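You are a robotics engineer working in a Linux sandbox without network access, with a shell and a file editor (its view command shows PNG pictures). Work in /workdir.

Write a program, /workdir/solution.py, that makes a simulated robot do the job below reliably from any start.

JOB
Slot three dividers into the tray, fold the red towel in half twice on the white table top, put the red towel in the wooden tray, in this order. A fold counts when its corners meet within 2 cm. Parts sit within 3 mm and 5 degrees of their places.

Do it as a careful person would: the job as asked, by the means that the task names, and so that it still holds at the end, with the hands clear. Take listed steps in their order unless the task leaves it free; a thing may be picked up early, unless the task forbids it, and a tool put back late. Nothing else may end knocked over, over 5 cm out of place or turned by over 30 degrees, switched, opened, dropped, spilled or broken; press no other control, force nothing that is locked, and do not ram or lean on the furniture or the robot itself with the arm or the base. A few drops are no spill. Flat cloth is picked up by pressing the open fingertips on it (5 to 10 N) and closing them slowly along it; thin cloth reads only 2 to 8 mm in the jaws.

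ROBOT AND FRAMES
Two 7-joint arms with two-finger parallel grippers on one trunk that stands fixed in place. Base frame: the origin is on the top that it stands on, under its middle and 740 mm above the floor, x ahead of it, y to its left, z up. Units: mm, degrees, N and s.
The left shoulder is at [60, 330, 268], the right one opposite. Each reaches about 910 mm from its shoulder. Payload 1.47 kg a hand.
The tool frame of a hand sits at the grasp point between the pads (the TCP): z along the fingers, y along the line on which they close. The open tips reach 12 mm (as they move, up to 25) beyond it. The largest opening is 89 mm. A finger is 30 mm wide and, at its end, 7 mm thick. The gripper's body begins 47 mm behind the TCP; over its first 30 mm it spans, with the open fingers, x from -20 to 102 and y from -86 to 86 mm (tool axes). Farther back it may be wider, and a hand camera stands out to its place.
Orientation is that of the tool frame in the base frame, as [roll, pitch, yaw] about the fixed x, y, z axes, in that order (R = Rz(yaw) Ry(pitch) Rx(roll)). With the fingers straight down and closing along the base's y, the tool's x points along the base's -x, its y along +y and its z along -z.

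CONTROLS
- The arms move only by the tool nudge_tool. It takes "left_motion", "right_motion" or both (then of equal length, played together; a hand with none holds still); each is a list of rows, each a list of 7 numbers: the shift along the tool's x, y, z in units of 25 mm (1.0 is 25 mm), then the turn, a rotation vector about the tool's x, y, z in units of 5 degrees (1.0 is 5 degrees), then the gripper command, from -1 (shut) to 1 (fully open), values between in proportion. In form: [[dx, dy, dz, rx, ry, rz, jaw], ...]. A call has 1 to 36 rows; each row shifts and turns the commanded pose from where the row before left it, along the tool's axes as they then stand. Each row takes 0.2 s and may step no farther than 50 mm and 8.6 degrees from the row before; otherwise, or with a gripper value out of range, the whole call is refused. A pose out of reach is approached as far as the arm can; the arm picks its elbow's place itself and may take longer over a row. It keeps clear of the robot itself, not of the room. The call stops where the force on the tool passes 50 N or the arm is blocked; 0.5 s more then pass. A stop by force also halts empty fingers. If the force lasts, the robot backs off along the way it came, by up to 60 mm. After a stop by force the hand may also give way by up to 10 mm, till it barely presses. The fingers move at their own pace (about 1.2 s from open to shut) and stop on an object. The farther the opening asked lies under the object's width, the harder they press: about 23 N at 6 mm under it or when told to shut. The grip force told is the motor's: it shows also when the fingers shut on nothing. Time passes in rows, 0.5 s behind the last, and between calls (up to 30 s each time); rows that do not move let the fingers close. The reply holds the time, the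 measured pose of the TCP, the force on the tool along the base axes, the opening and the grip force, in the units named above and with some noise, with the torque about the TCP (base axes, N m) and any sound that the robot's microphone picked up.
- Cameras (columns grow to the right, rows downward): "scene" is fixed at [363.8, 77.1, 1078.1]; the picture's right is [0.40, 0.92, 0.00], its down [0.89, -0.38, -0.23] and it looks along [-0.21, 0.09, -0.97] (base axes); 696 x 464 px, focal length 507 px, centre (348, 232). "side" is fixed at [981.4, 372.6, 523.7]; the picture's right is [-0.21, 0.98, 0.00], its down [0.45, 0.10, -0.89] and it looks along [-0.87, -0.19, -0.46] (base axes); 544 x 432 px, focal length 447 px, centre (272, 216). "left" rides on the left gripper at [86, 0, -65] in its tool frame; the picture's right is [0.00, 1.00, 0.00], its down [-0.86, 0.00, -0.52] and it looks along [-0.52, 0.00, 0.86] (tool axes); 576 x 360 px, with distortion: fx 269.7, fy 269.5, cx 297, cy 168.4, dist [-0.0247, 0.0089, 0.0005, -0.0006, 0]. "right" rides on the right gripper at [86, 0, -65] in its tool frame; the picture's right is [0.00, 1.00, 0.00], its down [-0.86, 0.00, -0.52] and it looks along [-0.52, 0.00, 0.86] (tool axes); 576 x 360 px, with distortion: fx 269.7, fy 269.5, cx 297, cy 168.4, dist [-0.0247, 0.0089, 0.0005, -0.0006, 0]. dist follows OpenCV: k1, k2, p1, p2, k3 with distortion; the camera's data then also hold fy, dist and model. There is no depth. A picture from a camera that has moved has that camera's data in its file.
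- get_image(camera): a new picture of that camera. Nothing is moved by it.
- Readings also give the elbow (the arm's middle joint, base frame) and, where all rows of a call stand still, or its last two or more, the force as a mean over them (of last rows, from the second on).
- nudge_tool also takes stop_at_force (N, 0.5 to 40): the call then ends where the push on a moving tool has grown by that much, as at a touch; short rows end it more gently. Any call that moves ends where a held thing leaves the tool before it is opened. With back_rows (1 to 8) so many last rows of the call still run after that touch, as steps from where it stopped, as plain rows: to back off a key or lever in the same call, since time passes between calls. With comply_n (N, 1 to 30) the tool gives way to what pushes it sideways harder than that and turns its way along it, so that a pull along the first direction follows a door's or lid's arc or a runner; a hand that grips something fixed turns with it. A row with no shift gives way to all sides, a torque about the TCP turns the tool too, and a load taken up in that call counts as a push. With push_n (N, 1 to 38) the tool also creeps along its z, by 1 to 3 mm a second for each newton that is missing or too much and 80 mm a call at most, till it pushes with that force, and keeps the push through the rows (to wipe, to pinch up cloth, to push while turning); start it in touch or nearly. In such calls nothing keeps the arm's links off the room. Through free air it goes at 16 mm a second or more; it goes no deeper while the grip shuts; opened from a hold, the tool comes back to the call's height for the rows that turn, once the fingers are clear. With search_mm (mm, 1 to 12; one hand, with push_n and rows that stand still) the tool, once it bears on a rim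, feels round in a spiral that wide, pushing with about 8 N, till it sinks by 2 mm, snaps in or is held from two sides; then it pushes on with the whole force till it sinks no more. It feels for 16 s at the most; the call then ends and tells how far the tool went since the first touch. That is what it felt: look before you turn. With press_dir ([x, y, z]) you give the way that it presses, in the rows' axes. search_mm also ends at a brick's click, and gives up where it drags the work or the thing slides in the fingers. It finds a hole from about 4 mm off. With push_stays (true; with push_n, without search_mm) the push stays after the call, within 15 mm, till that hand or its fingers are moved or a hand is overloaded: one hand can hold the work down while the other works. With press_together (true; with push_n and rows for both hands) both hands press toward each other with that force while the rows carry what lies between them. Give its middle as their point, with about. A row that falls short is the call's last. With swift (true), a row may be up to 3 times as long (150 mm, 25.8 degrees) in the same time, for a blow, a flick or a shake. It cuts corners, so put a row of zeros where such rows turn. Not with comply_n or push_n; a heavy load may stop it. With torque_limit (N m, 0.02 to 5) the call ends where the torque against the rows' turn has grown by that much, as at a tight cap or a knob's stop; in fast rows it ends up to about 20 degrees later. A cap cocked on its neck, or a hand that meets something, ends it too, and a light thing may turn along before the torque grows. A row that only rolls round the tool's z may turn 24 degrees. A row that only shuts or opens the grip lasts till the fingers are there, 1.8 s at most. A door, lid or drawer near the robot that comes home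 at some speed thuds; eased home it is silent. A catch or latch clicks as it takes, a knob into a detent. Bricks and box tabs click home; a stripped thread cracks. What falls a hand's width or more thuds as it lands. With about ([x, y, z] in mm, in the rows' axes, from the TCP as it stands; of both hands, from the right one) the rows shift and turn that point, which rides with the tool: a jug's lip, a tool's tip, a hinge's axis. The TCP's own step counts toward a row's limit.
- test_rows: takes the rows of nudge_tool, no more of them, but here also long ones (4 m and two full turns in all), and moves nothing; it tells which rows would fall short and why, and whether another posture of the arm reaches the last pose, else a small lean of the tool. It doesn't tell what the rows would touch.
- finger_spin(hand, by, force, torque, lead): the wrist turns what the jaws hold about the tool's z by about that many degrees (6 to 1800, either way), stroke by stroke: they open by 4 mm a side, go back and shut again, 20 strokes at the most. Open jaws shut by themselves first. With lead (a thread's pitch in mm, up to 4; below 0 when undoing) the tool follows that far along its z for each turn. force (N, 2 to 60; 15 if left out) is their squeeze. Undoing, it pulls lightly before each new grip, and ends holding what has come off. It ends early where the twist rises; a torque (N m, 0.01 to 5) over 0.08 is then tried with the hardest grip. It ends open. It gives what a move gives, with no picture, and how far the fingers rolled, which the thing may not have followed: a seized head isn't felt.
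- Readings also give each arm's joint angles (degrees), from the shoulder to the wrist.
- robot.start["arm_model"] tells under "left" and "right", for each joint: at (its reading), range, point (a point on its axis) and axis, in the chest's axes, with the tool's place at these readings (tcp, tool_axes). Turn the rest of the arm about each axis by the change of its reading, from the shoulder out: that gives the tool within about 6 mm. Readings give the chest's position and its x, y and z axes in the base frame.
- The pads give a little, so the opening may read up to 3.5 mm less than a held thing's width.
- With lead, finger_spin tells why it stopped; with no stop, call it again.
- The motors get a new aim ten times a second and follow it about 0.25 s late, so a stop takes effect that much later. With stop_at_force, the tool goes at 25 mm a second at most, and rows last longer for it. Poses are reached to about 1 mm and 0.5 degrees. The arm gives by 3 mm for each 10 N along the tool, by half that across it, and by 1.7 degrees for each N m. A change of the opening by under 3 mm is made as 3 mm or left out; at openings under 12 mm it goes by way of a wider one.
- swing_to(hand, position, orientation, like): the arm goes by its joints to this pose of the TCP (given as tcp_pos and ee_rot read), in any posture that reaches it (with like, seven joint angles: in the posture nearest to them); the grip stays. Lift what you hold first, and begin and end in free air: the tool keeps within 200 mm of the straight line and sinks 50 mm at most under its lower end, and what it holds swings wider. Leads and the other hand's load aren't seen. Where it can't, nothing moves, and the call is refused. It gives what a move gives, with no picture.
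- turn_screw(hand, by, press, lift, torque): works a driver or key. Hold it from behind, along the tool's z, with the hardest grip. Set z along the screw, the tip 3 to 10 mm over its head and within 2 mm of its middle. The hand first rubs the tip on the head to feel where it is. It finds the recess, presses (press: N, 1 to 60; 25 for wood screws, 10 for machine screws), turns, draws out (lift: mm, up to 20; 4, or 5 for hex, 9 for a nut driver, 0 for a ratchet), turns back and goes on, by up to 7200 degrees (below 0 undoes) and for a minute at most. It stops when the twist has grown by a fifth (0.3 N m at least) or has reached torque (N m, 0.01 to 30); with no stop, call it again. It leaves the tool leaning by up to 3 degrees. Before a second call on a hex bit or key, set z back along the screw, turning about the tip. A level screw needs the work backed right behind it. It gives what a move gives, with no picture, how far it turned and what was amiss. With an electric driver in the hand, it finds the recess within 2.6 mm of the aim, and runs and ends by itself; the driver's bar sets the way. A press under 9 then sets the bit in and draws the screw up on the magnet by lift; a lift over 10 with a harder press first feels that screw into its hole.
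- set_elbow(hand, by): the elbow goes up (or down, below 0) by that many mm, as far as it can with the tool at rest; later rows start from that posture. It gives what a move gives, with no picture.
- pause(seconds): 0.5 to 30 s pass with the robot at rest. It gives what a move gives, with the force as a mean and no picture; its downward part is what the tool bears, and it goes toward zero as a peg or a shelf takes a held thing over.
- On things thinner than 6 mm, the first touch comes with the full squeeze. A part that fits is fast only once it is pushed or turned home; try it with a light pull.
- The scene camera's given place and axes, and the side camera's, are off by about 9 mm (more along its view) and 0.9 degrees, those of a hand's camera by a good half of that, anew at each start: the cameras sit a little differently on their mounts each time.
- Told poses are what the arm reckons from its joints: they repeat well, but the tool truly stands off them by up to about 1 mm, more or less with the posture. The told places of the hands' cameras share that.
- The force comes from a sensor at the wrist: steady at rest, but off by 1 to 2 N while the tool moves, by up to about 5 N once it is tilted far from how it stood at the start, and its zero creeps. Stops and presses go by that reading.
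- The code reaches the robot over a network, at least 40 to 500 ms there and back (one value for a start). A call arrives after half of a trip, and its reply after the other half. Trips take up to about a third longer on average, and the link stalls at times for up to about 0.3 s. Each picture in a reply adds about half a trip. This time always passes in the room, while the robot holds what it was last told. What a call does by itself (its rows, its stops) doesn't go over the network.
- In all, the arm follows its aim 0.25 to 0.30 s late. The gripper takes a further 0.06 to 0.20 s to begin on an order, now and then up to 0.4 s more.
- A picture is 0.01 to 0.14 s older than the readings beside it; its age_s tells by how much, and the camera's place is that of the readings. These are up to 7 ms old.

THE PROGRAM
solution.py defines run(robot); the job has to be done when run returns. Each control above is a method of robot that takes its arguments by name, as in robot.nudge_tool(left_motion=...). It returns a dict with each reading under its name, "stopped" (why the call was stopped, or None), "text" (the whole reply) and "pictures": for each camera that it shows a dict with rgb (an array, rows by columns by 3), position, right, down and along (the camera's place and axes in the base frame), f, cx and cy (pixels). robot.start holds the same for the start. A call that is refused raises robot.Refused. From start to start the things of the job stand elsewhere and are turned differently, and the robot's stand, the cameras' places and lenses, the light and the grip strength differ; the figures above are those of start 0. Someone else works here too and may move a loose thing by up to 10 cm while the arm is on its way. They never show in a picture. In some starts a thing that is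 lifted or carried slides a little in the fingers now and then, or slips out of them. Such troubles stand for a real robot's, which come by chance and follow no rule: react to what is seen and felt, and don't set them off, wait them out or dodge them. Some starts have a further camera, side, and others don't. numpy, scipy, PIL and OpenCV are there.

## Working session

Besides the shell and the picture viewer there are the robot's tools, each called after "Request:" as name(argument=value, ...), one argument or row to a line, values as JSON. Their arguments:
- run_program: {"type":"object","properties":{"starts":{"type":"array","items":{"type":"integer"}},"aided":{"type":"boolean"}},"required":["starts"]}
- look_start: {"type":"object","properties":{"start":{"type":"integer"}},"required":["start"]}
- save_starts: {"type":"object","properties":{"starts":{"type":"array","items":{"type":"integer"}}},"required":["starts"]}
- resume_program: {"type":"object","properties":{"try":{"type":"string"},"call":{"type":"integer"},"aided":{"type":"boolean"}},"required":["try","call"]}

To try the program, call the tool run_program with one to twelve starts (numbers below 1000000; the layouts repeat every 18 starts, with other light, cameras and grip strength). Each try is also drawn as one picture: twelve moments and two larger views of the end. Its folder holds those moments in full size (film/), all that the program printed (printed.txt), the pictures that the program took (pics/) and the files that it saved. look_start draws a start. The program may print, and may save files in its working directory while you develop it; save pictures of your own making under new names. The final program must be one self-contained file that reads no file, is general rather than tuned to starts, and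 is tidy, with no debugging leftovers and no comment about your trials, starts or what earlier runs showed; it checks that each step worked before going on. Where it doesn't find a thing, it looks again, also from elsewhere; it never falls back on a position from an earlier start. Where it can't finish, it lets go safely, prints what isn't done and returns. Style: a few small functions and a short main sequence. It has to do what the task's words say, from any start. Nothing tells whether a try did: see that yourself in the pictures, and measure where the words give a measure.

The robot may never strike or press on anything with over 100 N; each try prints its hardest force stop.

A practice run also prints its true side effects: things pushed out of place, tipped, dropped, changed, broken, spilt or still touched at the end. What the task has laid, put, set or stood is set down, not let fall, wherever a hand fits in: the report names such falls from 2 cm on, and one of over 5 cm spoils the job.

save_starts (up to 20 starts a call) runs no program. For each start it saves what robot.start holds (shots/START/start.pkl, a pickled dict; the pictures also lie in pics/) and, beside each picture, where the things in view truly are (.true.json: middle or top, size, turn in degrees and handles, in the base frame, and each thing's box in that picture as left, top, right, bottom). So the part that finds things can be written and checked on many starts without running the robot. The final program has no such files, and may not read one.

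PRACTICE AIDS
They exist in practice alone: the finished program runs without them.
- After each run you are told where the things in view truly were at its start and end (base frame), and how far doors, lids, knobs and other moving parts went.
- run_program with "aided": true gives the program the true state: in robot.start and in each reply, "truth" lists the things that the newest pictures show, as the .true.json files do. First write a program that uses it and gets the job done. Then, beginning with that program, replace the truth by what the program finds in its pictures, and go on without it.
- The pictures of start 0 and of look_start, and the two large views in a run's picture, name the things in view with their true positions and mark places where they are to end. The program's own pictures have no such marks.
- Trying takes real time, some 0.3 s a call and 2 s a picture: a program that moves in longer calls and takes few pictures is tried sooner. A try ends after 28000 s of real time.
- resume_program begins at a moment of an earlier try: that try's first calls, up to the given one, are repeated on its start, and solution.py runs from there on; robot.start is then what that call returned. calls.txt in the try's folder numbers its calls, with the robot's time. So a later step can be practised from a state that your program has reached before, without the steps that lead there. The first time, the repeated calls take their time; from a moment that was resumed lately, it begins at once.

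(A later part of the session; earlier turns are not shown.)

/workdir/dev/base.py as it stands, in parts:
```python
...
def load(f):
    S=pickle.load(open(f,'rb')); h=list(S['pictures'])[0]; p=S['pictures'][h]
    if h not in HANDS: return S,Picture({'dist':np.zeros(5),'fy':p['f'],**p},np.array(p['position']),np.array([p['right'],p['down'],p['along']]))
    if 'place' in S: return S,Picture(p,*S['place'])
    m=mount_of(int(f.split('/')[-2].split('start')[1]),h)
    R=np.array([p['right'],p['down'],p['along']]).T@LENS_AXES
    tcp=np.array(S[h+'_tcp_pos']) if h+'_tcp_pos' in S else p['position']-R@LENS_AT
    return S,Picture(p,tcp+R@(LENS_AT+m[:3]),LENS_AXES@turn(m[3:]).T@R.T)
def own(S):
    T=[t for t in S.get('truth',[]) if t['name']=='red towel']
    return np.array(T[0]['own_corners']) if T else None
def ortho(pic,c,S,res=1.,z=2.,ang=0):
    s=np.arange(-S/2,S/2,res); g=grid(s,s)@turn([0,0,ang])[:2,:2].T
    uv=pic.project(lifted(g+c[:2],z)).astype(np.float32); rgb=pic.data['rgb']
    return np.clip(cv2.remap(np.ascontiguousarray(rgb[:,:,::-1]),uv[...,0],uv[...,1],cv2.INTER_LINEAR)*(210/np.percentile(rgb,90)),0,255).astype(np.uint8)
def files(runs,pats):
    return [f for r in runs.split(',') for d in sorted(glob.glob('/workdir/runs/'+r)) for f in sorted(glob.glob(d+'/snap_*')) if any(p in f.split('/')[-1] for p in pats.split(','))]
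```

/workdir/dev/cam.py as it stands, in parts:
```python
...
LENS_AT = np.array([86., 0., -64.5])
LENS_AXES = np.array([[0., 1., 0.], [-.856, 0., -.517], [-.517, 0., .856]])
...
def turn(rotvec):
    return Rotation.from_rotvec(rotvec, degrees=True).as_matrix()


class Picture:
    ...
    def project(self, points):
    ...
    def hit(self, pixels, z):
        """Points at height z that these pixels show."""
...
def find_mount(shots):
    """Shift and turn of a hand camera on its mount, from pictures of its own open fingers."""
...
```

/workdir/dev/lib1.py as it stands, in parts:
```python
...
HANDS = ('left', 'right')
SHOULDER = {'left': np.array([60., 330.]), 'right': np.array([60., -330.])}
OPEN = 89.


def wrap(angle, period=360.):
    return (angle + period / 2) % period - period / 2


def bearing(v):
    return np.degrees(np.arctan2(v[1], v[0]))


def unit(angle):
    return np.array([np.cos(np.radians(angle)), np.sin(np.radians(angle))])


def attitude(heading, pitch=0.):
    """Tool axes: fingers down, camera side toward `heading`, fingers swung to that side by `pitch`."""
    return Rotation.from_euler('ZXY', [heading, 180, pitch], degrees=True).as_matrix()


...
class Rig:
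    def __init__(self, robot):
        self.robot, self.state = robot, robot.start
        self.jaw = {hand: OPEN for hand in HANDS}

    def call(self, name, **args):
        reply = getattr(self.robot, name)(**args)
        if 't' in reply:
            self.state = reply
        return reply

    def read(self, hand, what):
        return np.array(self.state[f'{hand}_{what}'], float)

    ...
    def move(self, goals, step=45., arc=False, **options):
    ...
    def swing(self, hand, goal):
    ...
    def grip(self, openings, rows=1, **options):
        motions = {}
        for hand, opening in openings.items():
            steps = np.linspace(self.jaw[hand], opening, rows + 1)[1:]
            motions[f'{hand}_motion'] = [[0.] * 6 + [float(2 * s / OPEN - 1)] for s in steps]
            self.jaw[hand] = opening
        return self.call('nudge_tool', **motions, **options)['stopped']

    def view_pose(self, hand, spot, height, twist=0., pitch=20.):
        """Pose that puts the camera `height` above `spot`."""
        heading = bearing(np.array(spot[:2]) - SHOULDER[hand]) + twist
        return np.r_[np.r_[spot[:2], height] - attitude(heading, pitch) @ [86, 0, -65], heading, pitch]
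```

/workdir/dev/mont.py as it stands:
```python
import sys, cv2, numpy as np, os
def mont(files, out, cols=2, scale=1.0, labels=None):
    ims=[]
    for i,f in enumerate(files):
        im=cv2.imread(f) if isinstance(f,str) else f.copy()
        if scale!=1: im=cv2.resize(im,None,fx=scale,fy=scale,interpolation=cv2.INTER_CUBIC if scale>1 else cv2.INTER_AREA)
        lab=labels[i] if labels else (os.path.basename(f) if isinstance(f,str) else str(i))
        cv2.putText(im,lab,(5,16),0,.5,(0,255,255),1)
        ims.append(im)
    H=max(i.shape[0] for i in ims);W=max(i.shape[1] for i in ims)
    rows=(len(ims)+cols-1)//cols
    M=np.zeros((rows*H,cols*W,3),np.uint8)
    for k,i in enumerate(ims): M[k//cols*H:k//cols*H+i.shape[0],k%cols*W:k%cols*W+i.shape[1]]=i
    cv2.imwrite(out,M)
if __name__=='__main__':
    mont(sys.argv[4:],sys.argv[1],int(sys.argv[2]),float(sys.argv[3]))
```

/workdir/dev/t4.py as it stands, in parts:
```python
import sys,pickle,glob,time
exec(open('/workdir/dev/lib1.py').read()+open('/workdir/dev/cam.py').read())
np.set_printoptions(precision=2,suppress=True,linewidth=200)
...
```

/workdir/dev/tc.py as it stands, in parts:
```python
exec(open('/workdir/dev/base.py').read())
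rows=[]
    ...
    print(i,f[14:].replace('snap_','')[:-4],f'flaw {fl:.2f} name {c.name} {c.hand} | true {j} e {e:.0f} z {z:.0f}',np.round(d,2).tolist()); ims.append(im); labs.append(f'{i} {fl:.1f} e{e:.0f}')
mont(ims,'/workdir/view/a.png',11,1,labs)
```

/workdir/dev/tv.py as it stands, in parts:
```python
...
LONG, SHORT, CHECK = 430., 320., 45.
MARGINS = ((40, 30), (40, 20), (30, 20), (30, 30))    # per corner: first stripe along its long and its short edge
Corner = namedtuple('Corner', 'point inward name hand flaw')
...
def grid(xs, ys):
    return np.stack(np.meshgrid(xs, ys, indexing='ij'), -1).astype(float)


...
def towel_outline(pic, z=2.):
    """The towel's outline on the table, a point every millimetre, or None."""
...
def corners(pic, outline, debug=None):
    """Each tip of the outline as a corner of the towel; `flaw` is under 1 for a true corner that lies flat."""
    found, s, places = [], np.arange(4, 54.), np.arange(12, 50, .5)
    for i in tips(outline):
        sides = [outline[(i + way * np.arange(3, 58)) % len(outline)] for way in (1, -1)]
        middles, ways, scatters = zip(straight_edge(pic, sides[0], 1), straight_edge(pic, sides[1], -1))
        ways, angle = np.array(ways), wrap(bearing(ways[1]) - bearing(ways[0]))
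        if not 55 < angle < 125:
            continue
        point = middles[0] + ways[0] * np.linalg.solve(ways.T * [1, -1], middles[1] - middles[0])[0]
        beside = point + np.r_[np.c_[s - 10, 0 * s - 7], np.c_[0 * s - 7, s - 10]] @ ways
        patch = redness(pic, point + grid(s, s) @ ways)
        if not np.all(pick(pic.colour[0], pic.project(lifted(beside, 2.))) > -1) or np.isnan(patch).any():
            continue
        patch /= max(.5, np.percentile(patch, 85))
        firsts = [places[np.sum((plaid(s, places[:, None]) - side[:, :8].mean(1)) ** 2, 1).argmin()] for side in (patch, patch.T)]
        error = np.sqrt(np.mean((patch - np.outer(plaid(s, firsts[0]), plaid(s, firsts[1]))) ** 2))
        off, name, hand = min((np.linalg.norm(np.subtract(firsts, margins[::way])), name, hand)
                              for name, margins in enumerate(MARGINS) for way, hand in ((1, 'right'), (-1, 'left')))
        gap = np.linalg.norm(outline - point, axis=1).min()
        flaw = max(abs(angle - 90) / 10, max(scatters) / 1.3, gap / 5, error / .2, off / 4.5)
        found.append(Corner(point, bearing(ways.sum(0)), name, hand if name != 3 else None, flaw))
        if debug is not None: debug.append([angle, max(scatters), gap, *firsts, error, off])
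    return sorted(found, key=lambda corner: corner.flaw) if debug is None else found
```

```bash
cd /workdir; sed -i 's/^MARGINS = ((40, 30), (40, 20), (30, 20), (30, 30)) /MARGINS = ((39, 29), (39, 19), (29, 19), (29, 29)) /; s/max(scatters) \/ 1.3/max(scatters) \/ .9/' dev/tv.py
python3 - <<'E'
s=open('/workdir/dev/lib1.py').read()
s=s.replace("""        self.jaw = {hand: OPEN for hand in HANDS}
""","""        self.jaw = {hand: OPEN for hand in HANDS}
        self.mount = {}
""")
s=s[:s.index('    def view_pose')]+'''    def picture(self, hand):
        data = self.call('get_image', camera=hand)['pictures'][hand]
        if hand not in self.mount:
            self.mount[hand] = find_mount([self.robot.start['pictures'][hand], data])[0]
        tool, mount = np.array([data['right'], data['down'], data['along']]).T @ LENS_AXES, self.mount[hand]
        return Picture(data, self.read(hand, 'tcp_pos') + tool @ (LENS_AT + mount[:3]), LENS_AXES @ (tool @ turn(mount[3:])).T)

    def look(self, hand, spot, height, heading=0., pitch=12.):
        """Picture from `height` above `spot`."""
        self.swing(hand, [*(np.r_[spot[:2], height] - attitude(heading, pitch) @ LENS_AT), heading, pitch])
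        return self.picture(hand)

    def park(self, hand):
        self.swing(hand, [*(SHOULDER[hand] + [300, 0]), 430, 0, 10])
'''
s=s.replace("OPEN = 89.\n","OTHER = {'left': 'right', 'right': 'left'}\nSIDE = {'left': 1, 'right': -1}\nOPEN = 89.\n")
open('/workdir/dev/lib1.py','w').write(s)
E
cat > dev/dbg.py <<'E'


import pickle, json, time, sys
np.set_printoptions(precision=1, suppress=True, linewidth=200)
_LOG = open('log.txt', 'w'); _N = [0]; _C = [0]
def log(*a): print(*a, file=_LOG, flush=True)
def things(rig, name): return [t for t in getattr(rig, 'truth', []) if t['name'] == name]
def tw(rig, tag=''):
    t = things(rig, 'red towel')
    log('  T', tag, 't', rig.state['t'], 'call', _C[0], t and (np.array(t[0]['own_corners']).astype(int).tolist(), t[0]['lies_open'], t[0]['top_z']))
_picture = Rig.picture
def _saved(rig, hand, tag=None):
    pic = _picture(rig, hand); _N[0] += 1
    f = sys._getframe(1)
    while f.f_code.co_name in ('look', 'survey', '<dictcomp>', '<listcomp>'): f = f.f_back
    tag = tag or f.f_code.co_name.replace('_', '')
    pickle.dump({**rig.state, 'pictures': {hand: pic.data}, 'truth': getattr(rig, 'truth', []), 'place': (pic.position, pic.axes)}, open(f'snap_{_N[0]:03d}_{hand}_{tag}.pkl', 'wb'))
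    tw(rig, f'#{_N[0]} {tag}')
    return pic
Rig.picture = _saved
def show(rig, tag=''):
    log('  S', tag, 't', rig.state['t'], 'call', _C[0], *[f"| {h[0]} {rig.pose(h).round().astype(int)} F{rig.state[h+'_wrist_force']} w{rig.state[h+'_gripper_width']}" for h in HANDS], (rig.state['stopped'] or '')[:60])
def resumed(robot):
    g = Rig(robot); start = int(__import__('os').getcwd().split('start')[-1])
    S0 = pickle.load(open(f'/workdir/shots/{start}/start.pkl', 'rb'))
    robot.start['arm_model'] = S0['arm_model']
    g.mount = {h: find_mount([S0['pictures'][h]])[0] for h in HANDS}
    g.jaw = {h: (0 if g.read(h, 'grasp_force') > 5 else float(g.read(h, 'gripper_width'))) for h in HANDS}
    return g
_call = Rig.call
def _logged(self, name, **args):
    _C[0] += 1
    r = _call(self, name, **args)
    if 'truth' in r: self.truth = r['truth']
    for h in HANDS:
        if h + '_elbow' in r and r[h + '_elbow'][0] < -160: log('ELBOW', name, h, r[h + '_elbow'], [int(v) for v in r[h + '_joint angles']])
    if r.get('stopped') and 'as was asked' not in r['stopped']: log('STOP', r.get('t'), r['stopped'][:150])
    if 'fell short' in r.get('text', '') or 'falls short' in r.get('text', ''): log('SHORT', r.get('t'), r['text'][:200])
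    return r
Rig.call = _logged
def truth(g, tag):
    r = g.call('get_image', camera='scene'); _N[0] += 1
    pickle.dump({**g.state, **r}, open(f'snap_{_N[0]:03d}_scene_{tag}.pkl', 'wb'))
    tw(g, f'#{_N[0]} {tag}'); t = things(g, 'red towel')
    return np.array(t[0]['own_corners']) if t else None
E
cat > dev/tow.py <<'E'


# ---------------------------------------------------------------- handling the towel
INSET = 38.


def twist(hand, xy, heading):
    return wrap(heading - bearing(xy - SHOULDER[hand]))


def reaches(hand, xy, heading):
    return (215 < np.linalg.norm(xy - SHOULDER[hand]) < 700 and np.linalg.norm(xy - SHOULDER[OTHER[hand]]) > 190
            and np.linalg.norm(xy) > 150 and abs(twist(hand, xy, heading)) < 155)


def holds(rig, hand):
    return rig.jaw[hand] == 0 and rig.read(hand, 'gripper_width') > .8


def pinch(rig, hand, xy, heading, span=38., force=7.):
    rig.jaw[hand] = span
    rig.swing(hand, [*xy, 120, heading, 0])
    rig.move({hand: [*xy, 50, heading, 0]}, step=25)
    rig.move({hand: [*xy, 16, heading, 0]}, step=4, stop_at_force=4)
    if rig.grip({hand: 0}, 12, push_n=force):
        rig.grip({hand: 0}, 3, push_n=force)
    rig.move({hand: [*xy, 60, heading, 0]}, step=12); show(rig, 'pinched')
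    return holds(rig, hand)


def shifted(rig, hand, z):
    pose = rig.pose(hand)
    pose[2] = z
    return pose


def let_go(rig, hand):
    if rig.jaw[hand] == 0:
        rig.move({hand: shifted(rig, hand, 45)}, step=20)
        rig.grip({hand: 45})
        rig.move({hand: shifted(rig, hand, 130)}, step=25)


def survey(rig, hand, y):
    rig.grip({hand: OPEN})
    pic = rig.look(hand, [410, y], 420)
    outline = towel_outline(pic)
    found = corners(pic, outline) if outline is not None else []
    log('corners', [(c.point.round().tolist(), round(c.inward), c.name, c.hand, round(c.flaw, 2)) for c in found if c.flaw < 2])
    return outline, [c for c in found if c.flaw < 1.3]


def take_corner(rig, hand, corner):
    heading = wrap(corner.inward + 180)
    if not reaches(hand, corner.point + INSET * unit(corner.inward), heading):
        log('cannot reach', hand, corner); return None
    rig.grip({hand: OPEN})
    pic = rig.look(hand, corner.point + 10 * unit(heading), 230, heading, 15)
    outline = towel_outline(pic)
    close = [c for c in (corners(pic, outline) if outline is not None else []) if np.linalg.norm(c.point - corner.point) < 20]
    log('close', close)
    if close and close[0].flaw < 1:
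        corner = close[0]
        for span in (38, 48):
            if pinch(rig, hand, corner.point + (19 + span / 2) * unit(corner.inward), wrap(corner.inward + 180), span):
                return corner
            rig.grip({hand: span})


def take_tip(rig, hand, outline, away_from):
    """Pinch the towel well inside the end of it that lies farthest from a point."""
    tip = outline[np.linalg.norm(outline - away_from, axis=1).argmax()]
    ring = grid(np.arange(-80, 81, 4), np.arange(-80, 81, 4)).reshape(-1, 2)
    ring = tip + ring[np.abs(np.linalg.norm(ring, axis=1) - 75) < 3]
    xy = max(ring, key=lambda p: cv2.pointPolygonTest(outline.astype(np.float32), p, True))
    heading = bearing(tip - xy)
    heading = heading if abs(twist(hand, xy, heading)) < 150 else wrap(heading + 180)
    log('tip', tip, xy, heading)
    return reaches(hand, xy, heading) and pinch(rig, hand, xy, heading, 44)


def trail(rig, hand, middle):
    """Let the towel hang from one hand and lay it out behind that hand."""
    side, heading = SIDE[hand], 70 * SIDE[hand]
    rig.move({hand: shifted(rig, hand, 280)}, step=30)
    rig.move({hand: [330, middle - 190 * side, 540, heading, 0]}, step=30, arc=True)
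    rig.call('pause', seconds=1.5); truth(rig, 'hang')
    rig.move({hand: [330, middle + 240 * side, 170, heading, 0]}, step=20); show(rig, 'trailed')


def abreast(x, middle, span, z, splay):
    return {hand: [x, middle + SIDE[hand] * span / 2, z, SIDE[hand] * splay, 0] for hand in HANDS}


def stretch(rig, middle, span, splay, most):
    """Lift the towel with both hands and part them until it is taut; gives their distance."""
    rig.move({hand: shifted(rig, hand, 170) for hand in HANDS}, step=25)
    rig.move(abreast(400, middle, span, 380, splay), step=25)

    def pull():
        return (rig.read('right', 'wrist_force')[1] - rig.read('left', 'wrist_force')[1]) / 2

    slack = pull(); show(rig, 'slack'); P = []
    while span < most and pull() < slack + 1.2:
        span += 8
        rig.move(abreast(400, middle, span, 380, splay)); P.append(round(pull() - slack, 1))
    log('stretch', span, P); show(rig, 'taut')
    return span - 8


def unfold(rig, middle):
    holder, held = None, None
    looker = 'right' if middle > 0 else 'left'
    outline, found = survey(rig, looker, middle * .6)
    for cycle in range(8):
        log('== cycle', cycle, holder, held)
        if holder and not holds(rig, holder):
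            log('lost'); let_go(rig, holder); holder = held = None
        for corner in found:
            if held and corner.name == 3 - held.name and corner.hand != holder:
                partner = take_corner(rig, OTHER[holder], corner)
                if partner and partner.name == corner.name:
                    return True
                let_go(rig, OTHER[holder])
        if not held or held.name == 3 or cycle % 3 == 2:
            for corner in found:
                hands = [h for h in HANDS if corner.hand in (h, None) and reaches(h, corner.point + INSET * unit(corner.inward), corner.inward + 180)]
                if hands:
                    for hand in HANDS: let_go(rig, hand)
                    rig.park(OTHER[hands[0]])
                    held = take_corner(rig, hands[0], corner)
                    holder = hands[0] if held else None
                    break
        if not holder:
            holder = looker
            outline, found = survey(rig, looker, middle * .6)
            xy = outline.mean(0)
            holder = min(HANDS, key=lambda h: abs(np.linalg.norm(xy - SHOULDER[h]) - 400))
            rig.park(OTHER[holder])
            heading = bearing(xy - SHOULDER[holder])
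            rig.jaw[holder] = 60; rig.swing(holder, [*xy, 130, heading, 0])
            for z in (48, 38, 29):
                rig.grip({holder: 60}); rig.move({holder: [*xy, z, heading, 0]}, step=10); rig.grip({holder: 0}); show(rig, 'heap')
                if holds(rig, holder): break
        helper = OTHER[holder]
        rig.park(helper)
        trail(rig, holder, middle)
        outline, found = survey(rig, helper, middle - 60 * SIDE[holder])
        at = rig.pose(holder)[:2]
        if np.linalg.norm(outline - at, axis=1).max() < 300:
            let_go(rig, holder); rig.park(holder)
            holder = helper if take_tip(rig, helper, outline, at) else None
            held, found = None, []
            continue
        if not take_tip(rig, helper, outline, at):
            let_go(rig, helper); continue
        span = stretch(rig, middle, np.linalg.norm(rig.read('left', 'tcp_pos') - rig.read('right', 'tcp_pos')), 80, 500)
        truth(rig, 'diagonal')
        rig.move(abreast(470, middle, span, 310, 80), step=20)
        rig.move(abreast(265, middle, span, 140, 80), step=15); truth(rig, 'diaglaid')
        for hand in HANDS: rig.picture(hand, 'both')
        free = helper if held else holder
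        let_go(rig, free); holder = OTHER[free]
        outline, found = survey(rig, free, middle - 60 * SIDE[holder])


def run(robot):
    rig = Rig(robot); rig.truth = robot.start['truth']
    middle = 200 * np.sign([t for t in things(rig, 'wooden tray') if 'centre' in t][0]['centre'][1])
    for hand in HANDS:
        rig.park(hand); rig.picture(hand, 'park')
    if not unfold(rig, middle):
        print('not unfolded'); return
    span = stretch(rig, middle, 320, 55, 420); C = truth(rig, 'curtain')
    print('long edge', span, rig.state['t'], _C[0])
    rig.move(abreast(490, middle, span, 350, 45), step=20)
    rig.move(abreast(265, middle, span, 165, 45), step=15); C = truth(rig, 'half')
    rig.move({h: [*rig.pose(h)[:4], 25] for h in HANDS})
    for hand in HANDS: rig.picture(hand, 'half')
    low = C[np.argsort(C[:, 2])[:2], :2]; low = dict(zip(HANDS, low[np.argsort(-low[:, 1])]))
    goal = {h: low[h] - 36 * unit(45 * SIDE[h]) for h in HANDS}
    for back, z in ((85, 150), (35, 100)):
        rig.move({h: [*(goal[h] - [back, 0]), z, 45 * SIDE[h], 0] for h in HANDS}, step=15)
    for hand in HANDS: rig.picture(hand, 'over')
    rig.move({h: [*goal[h], 32, 45 * SIDE[h], 0] for h in HANDS}, step=10); show(rig, 'down')
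    for hand in HANDS: rig.picture(hand, 'down')
    rig.grip({h: 36 for h in HANDS})
    rig.move({h: shifted(rig, h, 130) for h in HANDS}, step=20)
    near, far = HANDS if middle > 0 else HANDS[::-1]
    rig.park(near); survey(rig, far, middle); rig.park(far)
E
cat > dev/mk.sh <<'E'
#!/bin/bash
cd /workdir; cat dev/lib1.py dev/cam.py dev/tv.py dev/dbg.py $(for f in "$@"; do echo dev/$f.py; done) > solution.py; python3 -m py_compile solution.py && python3 -m pyflakes solution.py 2>/dev/null | grep undefined
E
chmod +x dev/mk.sh; dev/mk.sh tow
cat > dev/ov.py <<'E'
# ortho views: ov.py runs cols pats size res [cx]
exec(open('/workdir/dev/base.py').read())
cols=int(sys.argv[2]); S=int(sys.argv[4]) if len(sys.argv)>4 else 600; res=float(sys.argv[5]) if len(sys.argv)>5 else 2.
ims=[];labs=[]
for f in files(sys.argv[1],sys.argv[3]):
    s,pic=load(f); C=own(s); o=towel_outline(pic)
    c=(o.min(0)+o.max(0))/2 if o is not None else np.array([300,0.])
    im=ortho(pic,c,S,res)
    if C is not None:
        for i,q in enumerate(pic.hit(pic.project(C),2)):
            u,v=((q[:2]-c+S/2)/res).astype(int)[::-1].tolist()
            cv2.circle(im,(u,v),2,(0,255,0),-1); cv2.putText(im,str(i),(u+5,v),0,.5,(255,0,0),1)
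    ims.append(im); labs.append(f.split('/')[-2].split('_start')[1]+' '+f.split('/')[-1][5:-4].replace('left','L').replace('right','R')+' @%d,%d'%(c[0],c[1]))
mont(ims,'/workdir/view/a.png',cols,1,labs)
E
cat > dev/sv.py <<'E'
# raw snaps: sv.py runs cols pats scale
exec(open('/workdir/dev/base.py').read())
cols=int(sys.argv[2]); sc=float(sys.argv[4]) if len(sys.argv)>4 else 1
ims=[];labs=[]
for f in files(sys.argv[1],sys.argv[3]):
    s,pic=load(f); C=own(s); im=pic.data['rgb'][:,:,::-1]; k=sc*(.78 if 'scene' in f else 1)
    im=cv2.resize(np.clip(im*(200/np.percentile(im,90)),0,255).astype(np.uint8),None,fx=k,fy=k,interpolation=cv2.INTER_AREA)
    if C is not None:
        for i,(u,v) in enumerate((pic.project(C)*k).clip(-999,2999).astype(int).tolist()):
            cv2.circle(im,(u,v),2,(0,255,0),-1); cv2.putText(im,str(i),(u+5,v),0,.5,(255,0,0),1)
    ims.append(im); labs.append(f.split('/')[-2].split('_start')[1]+' '+f.split('/')[-1][5:-4])
mont(ims,'/workdir/view/a.png',cols,1,labs)
E
```

```text
(no output)
```

Request:
run_program(
  starts=[0,1,3,4,6,9,12,16],
  aided=true,
)

```text
start 0: the program crashed; ended at 40 s after 21 calls; force stops 0; side effects: lt towel is still touched; picture: runs/019_start0/film.png
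truly, at the start (base frame, mm): tray divider middle [280.0, -180.0, 30.0], turned 178.0 degrees; tray divider middle [281.0, -140.0, 30.0], turned 178.0 degrees; tray divider middle [282.0, -100.0, 30.0], turned 178.0 degrees; red towel middle [234.0, 113.0, 22.0], its own corners [[336.0, 174.0, 1.0], [249.0, 229.0, 1.0], [83.0, 60.0, 1.0], [291.0, 15.0, 1.0]], 28% lying open; white table top top [100.0, 200.0, 0.0], turned 90.0 degrees; wooden tray top [274.0, 550.0, 6.0], turned 90.0 degrees; wooden tray middle [222.0, 550.0, 20.0], turned 90.0 degrees; slotted block middle [281.0, -140.0, 11.0], turned 178.0 degrees
truly, at the end (base frame, mm): tray divider middle [280.0, -180.0, 30.0], turned 178.0 degrees; tray divider middle [281.0, -140.0, 30.0], turned 178.0 degrees; tray divider middle [282.0, -100.0, 30.0], turned 178.0 degrees; red towel middle [303.0, 356.0, 353.0], its own corners [[298.0, 319.0, 203.0], [358.0, 330.0, 217.0], [266.0, 375.0, 260.0], [294.0, 384.0, 258.0]], 12% lying open; white table top top [100.0, 200.0, 0.0], turned 90.0 degrees; wooden tray top [274.0, 550.0, 6.0], turned 90.0 degrees
Traceback (most recent call last):
  File "solution.py", line 588, in run
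    if not unfold(rig, middle):
           ~~~~~~^^^^^^^^^^^^^
  File "solution.py", line 563, in unfold
    trail(rig, holder, middle)
    ~~~~~^^^^^^^^^^^^^^^^^^^^^
  File "solution.py", line 504, in trail
    rig.move({hand: [330, middle + 240 * side, 170, heading, 0]}, step=20); show(rig, 'trailed')
    ~~~~~~~~^^^^^^^^^^^^^^^^^^^^^^^^^^^^^^^^^^^^^^^^^^^^^^^^^^^^^^^^^^^^^^
  File "solution.py", line 107, in move
    return self.follow({hand: self.path(hand, goal, arc, int(np.ceil(n)))[1:] for hand, goal in goals.items()}, **options)
           ~~~~~~~~~~~^^^^^^^^^^^^^^^^^^^^^^^^^^^^^^^^^^^^^^^^^^^^^^^^^^^^^^^^^^^^^^^^^^^^^^^^^^^^^^^^^^^^^^^^^^^^^^^^^^^^
  File "solution.py", line 94, in follow
    reply = self.call('nudge_tool', **{f'{hand}_motion': r[i:i + 36] for hand, r in rows.items()}, **options)
  File "solution.py", line 404, in _logged
    r = _call(self, name, **args)
  File "solution.py", line 54, in call
    reply = getattr(self.robot, name)(**args)
Refused: row 1 steps farther than a row can; nothing moved

start 1: the program crashed; ended at 47 s after 25 calls; force stops 0; side effects: lt towel is still touched; picture: runs/019_start1/film.png
truly, at the start (base frame, mm): tray divider middle [252.0, 208.0, 30.0], turned -15.0 degrees; tray divider middle [242.0, 169.0, 30.0], turned -15.0 degrees; tray divider middle [232.0, 130.0, 30.0], turned -15.0 degrees; red towel middle [175.0, -136.0, 20.0], its own corners [[95.0, -208.0, 1.0], [210.0, -229.0, 1.0], [315.0, -55.0, 1.0], [97.0, 13.0, 1.0]], 31% lying open; white table top top [300.0, -200.0, 0.0], turned -90.0 degrees; wooden tray top [126.0, -550.0, 6.0], turned -90.0 degrees; slotted block middle [242.0, 169.0, 11.0], turned -15.0 degrees; wooden tray middle [178.0, -550.0, 20.0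], turned -90.0 degrees
truly, at the end (base frame, mm): tray divider middle [252.0, 208.0, 30.0], turned -15.0 degrees; tray divider middle [242.0, 169.0, 30.0], turned -15.0 degrees; tray divider middle [232.0, 130.0, 30.0], turned -15.0 degrees; red towel middle [272.0, -388.0, 306.0], its own corners [[280.0, -440.0, 112.0], [278.0, -378.0, 212.0], [316.0, -374.0, 309.0], [247.0, -351.0, 180.0]], 11% lying open; white table top top [300.0, -200.0, 0.0], turned -90.0 degrees; wooden tray top [126.0, -550.0, 6.0], turned -90.0 degrees
Traceback (most recent call last):
  File "solution.py", line 588, in run
    if not unfold(rig, middle):
           ~~~~~~^^^^^^^^^^^^^
  File "solution.py", line 563, in unfold
    trail(rig, holder, middle)
    ~~~~~^^^^^^^^^^^^^^^^^^^^^
  File "solution.py", line 504, in trail
    rig.move({hand: [330, middle + 240 * side, 170, heading, 0]}, step=20); show(rig, 'trailed')
    ~~~~~~~~^^^^^^^^^^^^^^^^^^^^^^^^^^^^^^^^^^^^^^^^^^^^^^^^^^^^^^^^^^^^^^
  File "solution.py", line 107, in move
    return self.follow({hand: self.path(hand, goal, arc, int(np.ceil(n)))[1:] for hand, goal in goals.items()}, **options)
           ~~~~~~~~~~~^^^^^^^^^^^^^^^^^^^^^^^^^^^^^^^^^^^^^^^^^^^^^^^^^^^^^^^^^^^^^^^^^^^^^^^^^^^^^^^^^^^^^^^^^^^^^^^^^^^^
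  File "solution.py", line 94, in follow
    reply = self.call('nudge_tool', **{f'{hand}_motion': r[i:i + 36] for hand, r in rows.items()}, **options)
  File "solution.py", line 404, in _logged
    r = _call(self, name, **args)
  File "solution.py", line 54, in call
    reply = getattr(self.robot, name)(**args)
Refused: row 1 steps farther than a row can; nothing moved

start 3: the program crashed; ended at 41 s after 21 calls; force stops 0; side effects: lt towel is still touched; picture: runs/019_start3/film.png
truly, at the start (base frame, mm): tray divider middle [258.0, -259.0, 30.0], turned 168.0 degrees; tray divider middle [267.0, -220.0, 30.0], turned 168.0 degrees; tray divider middle [275.0, -181.0, 30.0], turned 168.0 degrees; red towel middle [214.0, 59.0, 20.0], its own corners [[311.0, 133.0, 1.0], [210.0, 167.0, 1.0], [68.0, -6.0, 1.0], [228.0, -105.0, 1.0]], 30% lying open; white table top top [100.0, 200.0, 0.0], turned 90.0 degrees; wooden tray top [274.0, 550.0, 6.0], turned 90.0 degrees; slotted block middle [267.0, -220.0, 11.0], turned 168.0 degrees; wooden tray middle [222.0, 550.0, 20.0], turned 90.0 degrees
truly, at the end (base frame, mm): tray divider middle [258.0, -259.0, 30.0], turned 168.0 degrees; tray divider middle [267.0, -220.0, 30.0], turned 168.0 degrees; tray divider middle [275.0, -181.0, 30.0], turned 168.0 degrees; red towel middle [303.0, 360.0, 295.0], its own corners [[286.0, 357.0, 81.0], [387.0, 393.0, 216.0], [311.0, 362.0, 340.0], [267.0, 380.0, 200.0]], 12% lying open; white table top top [100.0, 200.0, 0.0], turned 90.0 degrees; wooden tray top [274.0, 550.0, 6.0], turned 90.0 degrees
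Traceback (most recent call last):
  File "solution.py", line 588, in run
    if not unfold(rig, middle):
           ~~~~~~^^^^^^^^^^^^^
  File "solution.py", line 563, in unfold
    trail(rig, holder, middle)
    ~~~~~^^^^^^^^^^^^^^^^^^^^^
  File "solution.py", line 504, in trail
    rig.move({hand: [330, middle + 240 * side, 170, heading, 0]}, step=20); show(rig, 'trailed')
    ~~~~~~~~^^^^^^^^^^^^^^^^^^^^^^^^^^^^^^^^^^^^^^^^^^^^^^^^^^^^^^^^^^^^^^
  File "solution.py", line 107, in move
    return self.follow({hand: self.path(hand, goal, arc, int(np.ceil(n)))[1:] for hand, goal in goals.items()}, **options)
           ~~~~~~~~~~~^^^^^^^^^^^^^^^^^^^^^^^^^^^^^^^^^^^^^^^^^^^^^^^^^^^^^^^^^^^^^^^^^^^^^^^^^^^^^^^^^^^^^^^^^^^^^^^^^^^^
  File "solution.py", line 94, in follow
    reply = self.call('nudge_tool', **{f'{hand}_motion': r[i:i + 36] for hand, r in rows.items()}, **options)
  File "solution.py", line 404, in _logged
    r = _call(self, name, **args)
  File "solution.py", line 54, in call
    reply = getattr(self.robot, name)(**args)
Refused: row 1 steps farther than a row can; nothing moved

start 4: the program crashed; ended at 335 s after 177 calls; force stops 3, the hardest at 60 N; side effects: lt towel is still touched; picture: runs/019_start4/film.png
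truly, at the start (base frame, mm): tray divider middle [161.0, 178.0, 30.0], turned -3.0 degrees; tray divider middle [159.0, 138.0, 30.0], turned -3.0 degrees; tray divider middle [157.0, 98.0, 30.0], turned -3.0 degrees; red towel middle [282.0, -118.0, 19.0], its own corners [[170.0, -180.0, 14.0], [279.0, -217.0, 1.0], [411.0, -76.0, 1.0], [257.0, 4.0, 1.0]], 23% lying open; white table top top [300.0, -200.0, 0.0], turned -90.0 degrees; wooden tray top [126.0, -550.0, 6.0], turned -90.0 degrees; wooden tray middle [178.0, -550.0, 20.0], turned -90.0 degrees; slotted block middle [159.0, 138.0, 11.0], turned -3.0 degrees
truly, at the end (base frame, mm): tray divider middle [161.0, 178.0, 30.0], turned -3.0 degrees; tray divider middle [159.0, 138.0, 30.0], turned -3.0 degrees; tray divider middle [157.0, 98.0, 30.0], turned -3.0 degrees; red towel middle [341.0, -322.0, 263.0], its own corners [[384.0, -248.0, 387.0], [330.0, -310.0, 295.0], [322.0, -314.0, 26.0], [329.0, -281.0, 97.0]], 8% lying open; white table top top [300.0, -200.0, 0.0], turned -90.0 degrees; wooden tray top [126.0, -551.0, 6.0], turned -90.0 degrees
Traceback (most recent call last):
  File "solution.py", line 588, in run
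    if not unfold(rig, middle):
           ~~~~~~^^^^^^^^^^^^^
  File "solution.py", line 563, in unfold
    trail(rig, holder, middle)
    ~~~~~^^^^^^^^^^^^^^^^^^^^^
  File "solution.py", line 504, in trail
    rig.move({hand: [330, middle + 240 * side, 170, heading, 0]}, step=20); show(rig, 'trailed')
    ~~~~~~~~^^^^^^^^^^^^^^^^^^^^^^^^^^^^^^^^^^^^^^^^^^^^^^^^^^^^^^^^^^^^^^
  File "solution.py", line 107, in move
    return self.follow({hand: self.path(hand, goal, arc, int(np.ceil(n)))[1:] for hand, goal in goals.items()}, **options)
           ~~~~~~~~~~~^^^^^^^^^^^^^^^^^^^^^^^^^^^^^^^^^^^^^^^^^^^^^^^^^^^^^^^^^^^^^^^^^^^^^^^^^^^^^^^^^^^^^^^^^^^^^^^^^^^^
  File "solution.py", line 94, in follow
    reply = self.call('nudge_tool', **{f'{hand}_motion': r[i:i + 36] for hand, r in rows.items()}, **options)
  File "solution.py", line 404, in _logged
    r = _call(self, name, **args)
  File "solution.py", line 54, in call
    reply = getattr(self.robot, name)(**args)
Refused: row 1 steps farther than a row can; nothing moved

start 6: the program crashed; ended at 61 s after 29 calls; force stops 1, the hardest at 61 N; side effects: none; picture: runs/019_start6/film.png
truly, at the start (base frame, mm): tray divider middle [153.0, 223.0, 30.0], turned 21.0 degrees; tray divider middle [167.0, 185.0, 30.0], turned 21.0 degrees; tray divider middle [182.0, 148.0, 30.0], turned 21.0 degrees; red towel middle [271.0, -126.0, 20.0], its own corners [[185.0, -196.0, 1.0], [287.0, -238.0, 3.0], [398.0, -54.0, 1.0], [226.0, -36.0, 1.0]], 22% lying open; white table top top [300.0, -200.0, 0.0], turned -90.0 degrees; wooden tray top [126.0, -550.0, 6.0], turned -90.0 degrees; wooden tray middle [178.0, -550.0, 20.0], turned -90.0 degrees
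truly, at the end (base frame, mm): tray divider middle [153.0, 223.0, 30.0], turned 21.0 degrees; tray divider middle [167.0, 185.0, 30.0], turned 21.0 degrees; tray divider middle [182.0, 148.0, 30.0], turned 21.0 degrees; red towel middle [363.0, -348.0, 17.0], its own corners [[376.0, -178.0, 6.0], [321.0, -286.0, 19.0], [334.0, -410.0, 6.0], [369.0, -228.0, 1.0]], 27% lying open; white table top top [300.0, -200.0, 0.0], turned -90.0 degrees; wooden tray top [126.0, -550.0, 6.0], turned -90.0 degrees
Traceback (most recent call last):
  File "solution.py", line 588, in run
    if not unfold(rig, middle):
           ~~~~~~^^^^^^^^^^^^^
  File "solution.py", line 568, in unfold
    holder = helper if take_tip(rig, helper, outline, at) else None
                       ~~~~~~~~^^^^^^^^^^^^^^^^^^^^^^^^^^
  File "solution.py", line 495, in take_tip
    return reaches(hand, xy, heading) and pinch(rig, hand, xy, heading, 44)
                                          ~~~~~^^^^^^^^^^^^^^^^^^^^^^^^^^^^
  File "solution.py", line 438, in pinch
    rig.swing(hand, [*xy, 120, heading, 0])
    ~~~~~~~~~^^^^^^^^^^^^^^^^^^^^^^^^^^^^^^
  File "solution.py", line 131, in swing
    stopped = self.call('swing_to', hand=hand, position=pose[:3].tolist(), orientation=angles.tolist(),
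              ~~~~~~~~~^^^^^^^^^^^^^^^^^^^^^^^^^^^^^^^^^^^^^^^^^^^^^^^^^^^^^^^^^^^^^^^^^^^^^^^^^^^^^^^^
  File "solution.py", line 404, in _logged
    r = _call(self, name, **args)
  File "solution.py", line 54, in call
    reply = getattr(self.robot, name)(**args)
Refused: it found no way there; nothing moved

start 9: the program crashed; ended at 45 s after 21 calls; force stops 0; side effects: lt towel is still touched; picture: runs/019_start9/film.png
truly, at the start (base frame, mm): tray divider middle [294.0, -148.0, 30.0], turned 160.0 degrees; tray divider middle [308.0, -110.0, 30.0], turned 160.0 degrees; tray divider middle [322.0, -72.0, 30.0], turned 160.0 degrees; red towel middle [235.0, 147.0, 19.0], its own corners [[316.0, 213.0, 1.0], [206.0, 245.0, 1.0], [103.0, 62.0, 1.0], [262.0, 0.0, 1.0]], 27% lying open; white table top top [100.0, 200.0, 0.0], turned 90.0 degrees; wooden tray top [274.0, 550.0, 6.0], turned 90.0 degrees; wooden tray middle [222.0, 550.0, 20.0], turned 90.0 degrees; slotted block middle [308.0, -110.0, 11.0], turned 160.0 degrees
truly, at the end (base frame, mm): tray divider middle [294.0, -148.0, 30.0], turned 160.0 degrees; tray divider middle [308.0, -110.0, 30.0], turned 160.0 degrees; tray divider middle [322.0, -72.0, 30.0], turned 160.0 degrees; red towel middle [287.0, 373.0, 283.0], its own corners [[288.0, 358.0, 78.0], [302.0, 434.0, 251.0], [301.0, 360.0, 301.0], [255.0, 321.0, 189.0]], 12% lying open; white table top top [100.0, 200.0, 0.0], turned 90.0 degrees; wooden tray top [274.0, 550.0, 6.0], turned 90.0 degrees
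Traceback (most recent call last):
  File "solution.py", line 588, in run
    if not unfold(rig, middle):
           ~~~~~~^^^^^^^^^^^^^
  File "solution.py", line 563, in unfold
    trail(rig, holder, middle)
    ~~~~~^^^^^^^^^^^^^^^^^^^^^
  File "solution.py", line 504, in trail
    rig.move({hand: [330, middle + 240 * side, 170, heading, 0]}, step=20); show(rig, 'trailed')
    ~~~~~~~~^^^^^^^^^^^^^^^^^^^^^^^^^^^^^^^^^^^^^^^^^^^^^^^^^^^^^^^^^^^^^^
  File "solution.py", line 107, in move
    return self.follow({hand: self.path(hand, goal, arc, int(np.ceil(n)))[1:] for hand, goal in goals.items()}, **options)
           ~~~~~~~~~~~^^^^^^^^^^^^^^^^^^^^^^^^^^^^^^^^^^^^^^^^^^^^^^^^^^^^^^^^^^^^^^^^^^^^^^^^^^^^^^^^^^^^^^^^^^^^^^^^^^^^
  File "solution.py", line 94, in follow
    reply = self.call('nudge_tool', **{f'{hand}_motion': r[i:i + 36] for hand, r in rows.items()}, **options)
  File "solution.py", line 404, in _logged
    r = _call(self, name, **args)
  File "solution.py", line 54, in call
    reply = getattr(self.robot, name)(**args)
Refused: row 1 steps farther than a row can; nothing moved

start 12: the program crashed; ended at 53 s after 25 calls; force stops 0; side effects: lt towel is still touched; picture: runs/019_start12/film.png
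truly, at the start (base frame, mm): tray divider middle [264.0, 251.0, 30.0], turned -23.0 degrees; tray divider middle [248.0, 214.0, 30.0], turned -23.0 degrees; tray divider middle [233.0, 177.0, 30.0], turned -23.0 degrees; red towel middle [256.0, -124.0, 19.0], its own corners [[168.0, -205.0, 1.0], [268.0, -232.0, 1.0], [390.0, -51.0, 1.0], [231.0, 59.0, 1.0]], 30% lying open; white table top top [300.0, -200.0, 0.0], turned -90.0 degrees; wooden tray top [126.0, -550.0, 6.0], turned -90.0 degrees; slotted block middle [248.0, 214.0, 11.0], turned -23.0 degrees; wooden tray middle [178.0, -550.0, 20.0], turned -90.0 degrees
truly, at the end (base frame, mm): tray divider middle [264.0, 251.0, 30.0], turned -23.0 degrees; tray divider middle [248.0, 214.0, 30.0], turned -23.0 degrees; tray divider middle [233.0, 177.0, 30.0], turned -23.0 degrees; red towel middle [304.0, -376.0, 323.0], its own corners [[291.0, -411.0, 142.0], [298.0, -358.0, 189.0], [328.0, -315.0, 289.0], [253.0, -371.0, 222.0]], 10% lying open; white table top top [300.0, -200.0, 0.0], turned -90.0 degrees; wooden tray top [126.0, -550.0, 6.0], turned -90.0 degrees
Traceback (most recent call last):
  File "solution.py", line 588, in run
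    if not unfold(rig, middle):
           ~~~~~~^^^^^^^^^^^^^
  File "solution.py", line 563, in unfold
    trail(rig, holder, middle)
    ~~~~~^^^^^^^^^^^^^^^^^^^^^
  File "solution.py", line 504, in trail
    rig.move({hand: [330, middle + 240 * side, 170, heading, 0]}, step=20); show(rig, 'trailed')
    ~~~~~~~~^^^^^^^^^^^^^^^^^^^^^^^^^^^^^^^^^^^^^^^^^^^^^^^^^^^^^^^^^^^^^^
  File "solution.py", line 107, in move
    return self.follow({hand: self.path(hand, goal, arc, int(np.ceil(n)))[1:] for hand, goal in goals.items()}, **options)
           ~~~~~~~~~~~^^^^^^^^^^^^^^^^^^^^^^^^^^^^^^^^^^^^^^^^^^^^^^^^^^^^^^^^^^^^^^^^^^^^^^^^^^^^^^^^^^^^^^^^^^^^^^^^^^^^
  File "solution.py", line 94, in follow
    reply = self.call('nudge_tool', **{f'{hand}_motion': r[i:i + 36] for hand, r in rows.items()}, **options)
  File "solution.py", line 404, in _logged
    r = _call(self, name, **args)
  File "solution.py", line 54, in call
    reply = getattr(self.robot, name)(**args)
Refused: row 1 steps farther than a row can; nothing moved

start 16: the program crashed; ended at 42 s after 21 calls; force stops 0; side effects: lt towel is still touched; picture: runs/019_start16/film.png
truly, at the start (base frame, mm): tray divider middle [202.0, 131.0, 30.0], turned -27.0 degrees; tray divider middle [184.0, 96.0, 30.0], turned -27.0 degrees; tray divider middle [166.0, 60.0, 30.0], turned -27.0 degrees; red towel middle [237.0, -160.0, 19.0], its own corners [[176.0, -231.0, 1.0], [275.0, -259.0, 1.0], [335.0, -42.0, 1.0], [170.0, -8.0, 1.0]], 27% lying open; white table top top [300.0, -250.0, 0.0], turned -90.0 degrees; wooden tray top [125.0, -600.0, 6.0], turned -90.0 degrees; wooden tray middle [178.0, -600.0, 20.0], turned -90.0 degrees; slotted block middle [184.0, 96.0,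 11.0], turned -27.0 degrees
truly, at the end (base frame, mm): tray divider middle [202.0, 131.0, 30.0], turned -27.0 degrees; tray divider middle [184.0, 96.0, 30.0], turned -27.0 degrees; tray divider middle [166.0, 60.0, 30.0], turned -27.0 degrees; red towel middle [293.0, -367.0, 312.0], its own corners [[255.0, -378.0, 107.0], [377.0, -300.0, 197.0], [294.0, -356.0, 271.0], [229.0, -393.0, 258.0]], 11% lying open; white table top top [300.0, -250.0, 0.0], turned -90.0 degrees; wooden tray top [125.0, -600.0, 6.0], turned -90.0 degrees
Traceback (most recent call last):
  File "solution.py", line 588, in run
    if not unfold(rig, middle):
           ~~~~~~^^^^^^^^^^^^^
  File "solution.py", line 563, in unfold
    trail(rig, holder, middle)
    ~~~~~^^^^^^^^^^^^^^^^^^^^^
  File "solution.py", line 504, in trail
    rig.move({hand: [330, middle + 240 * side, 170, heading, 0]}, step=20); show(rig, 'trailed')
    ~~~~~~~~^^^^^^^^^^^^^^^^^^^^^^^^^^^^^^^^^^^^^^^^^^^^^^^^^^^^^^^^^^^^^^
  File "solution.py", line 107, in move
    return self.follow({hand: self.path(hand, goal, arc, int(np.ceil(n)))[1:] for hand, goal in goals.items()}, **options)
           ~~~~~~~~~~~^^^^^^^^^^^^^^^^^^^^^^^^^^^^^^^^^^^^^^^^^^^^^^^^^^^^^^^^^^^^^^^^^^^^^^^^^^^^^^^^^^^^^^^^^^^^^^^^^^^^
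  File "solution.py", line 94, in follow
    reply = self.call('nudge_tool', **{f'{hand}_motion': r[i:i + 36] for hand, r in rows.items()}, **options)
  File "solution.py", line 404, in _logged
    r = _call(self, name, **args)
  File "solution.py", line 54, in call
    reply = getattr(self.robot, name)(**args)
Refused: row 1 steps farther than a row can; nothing moved
```

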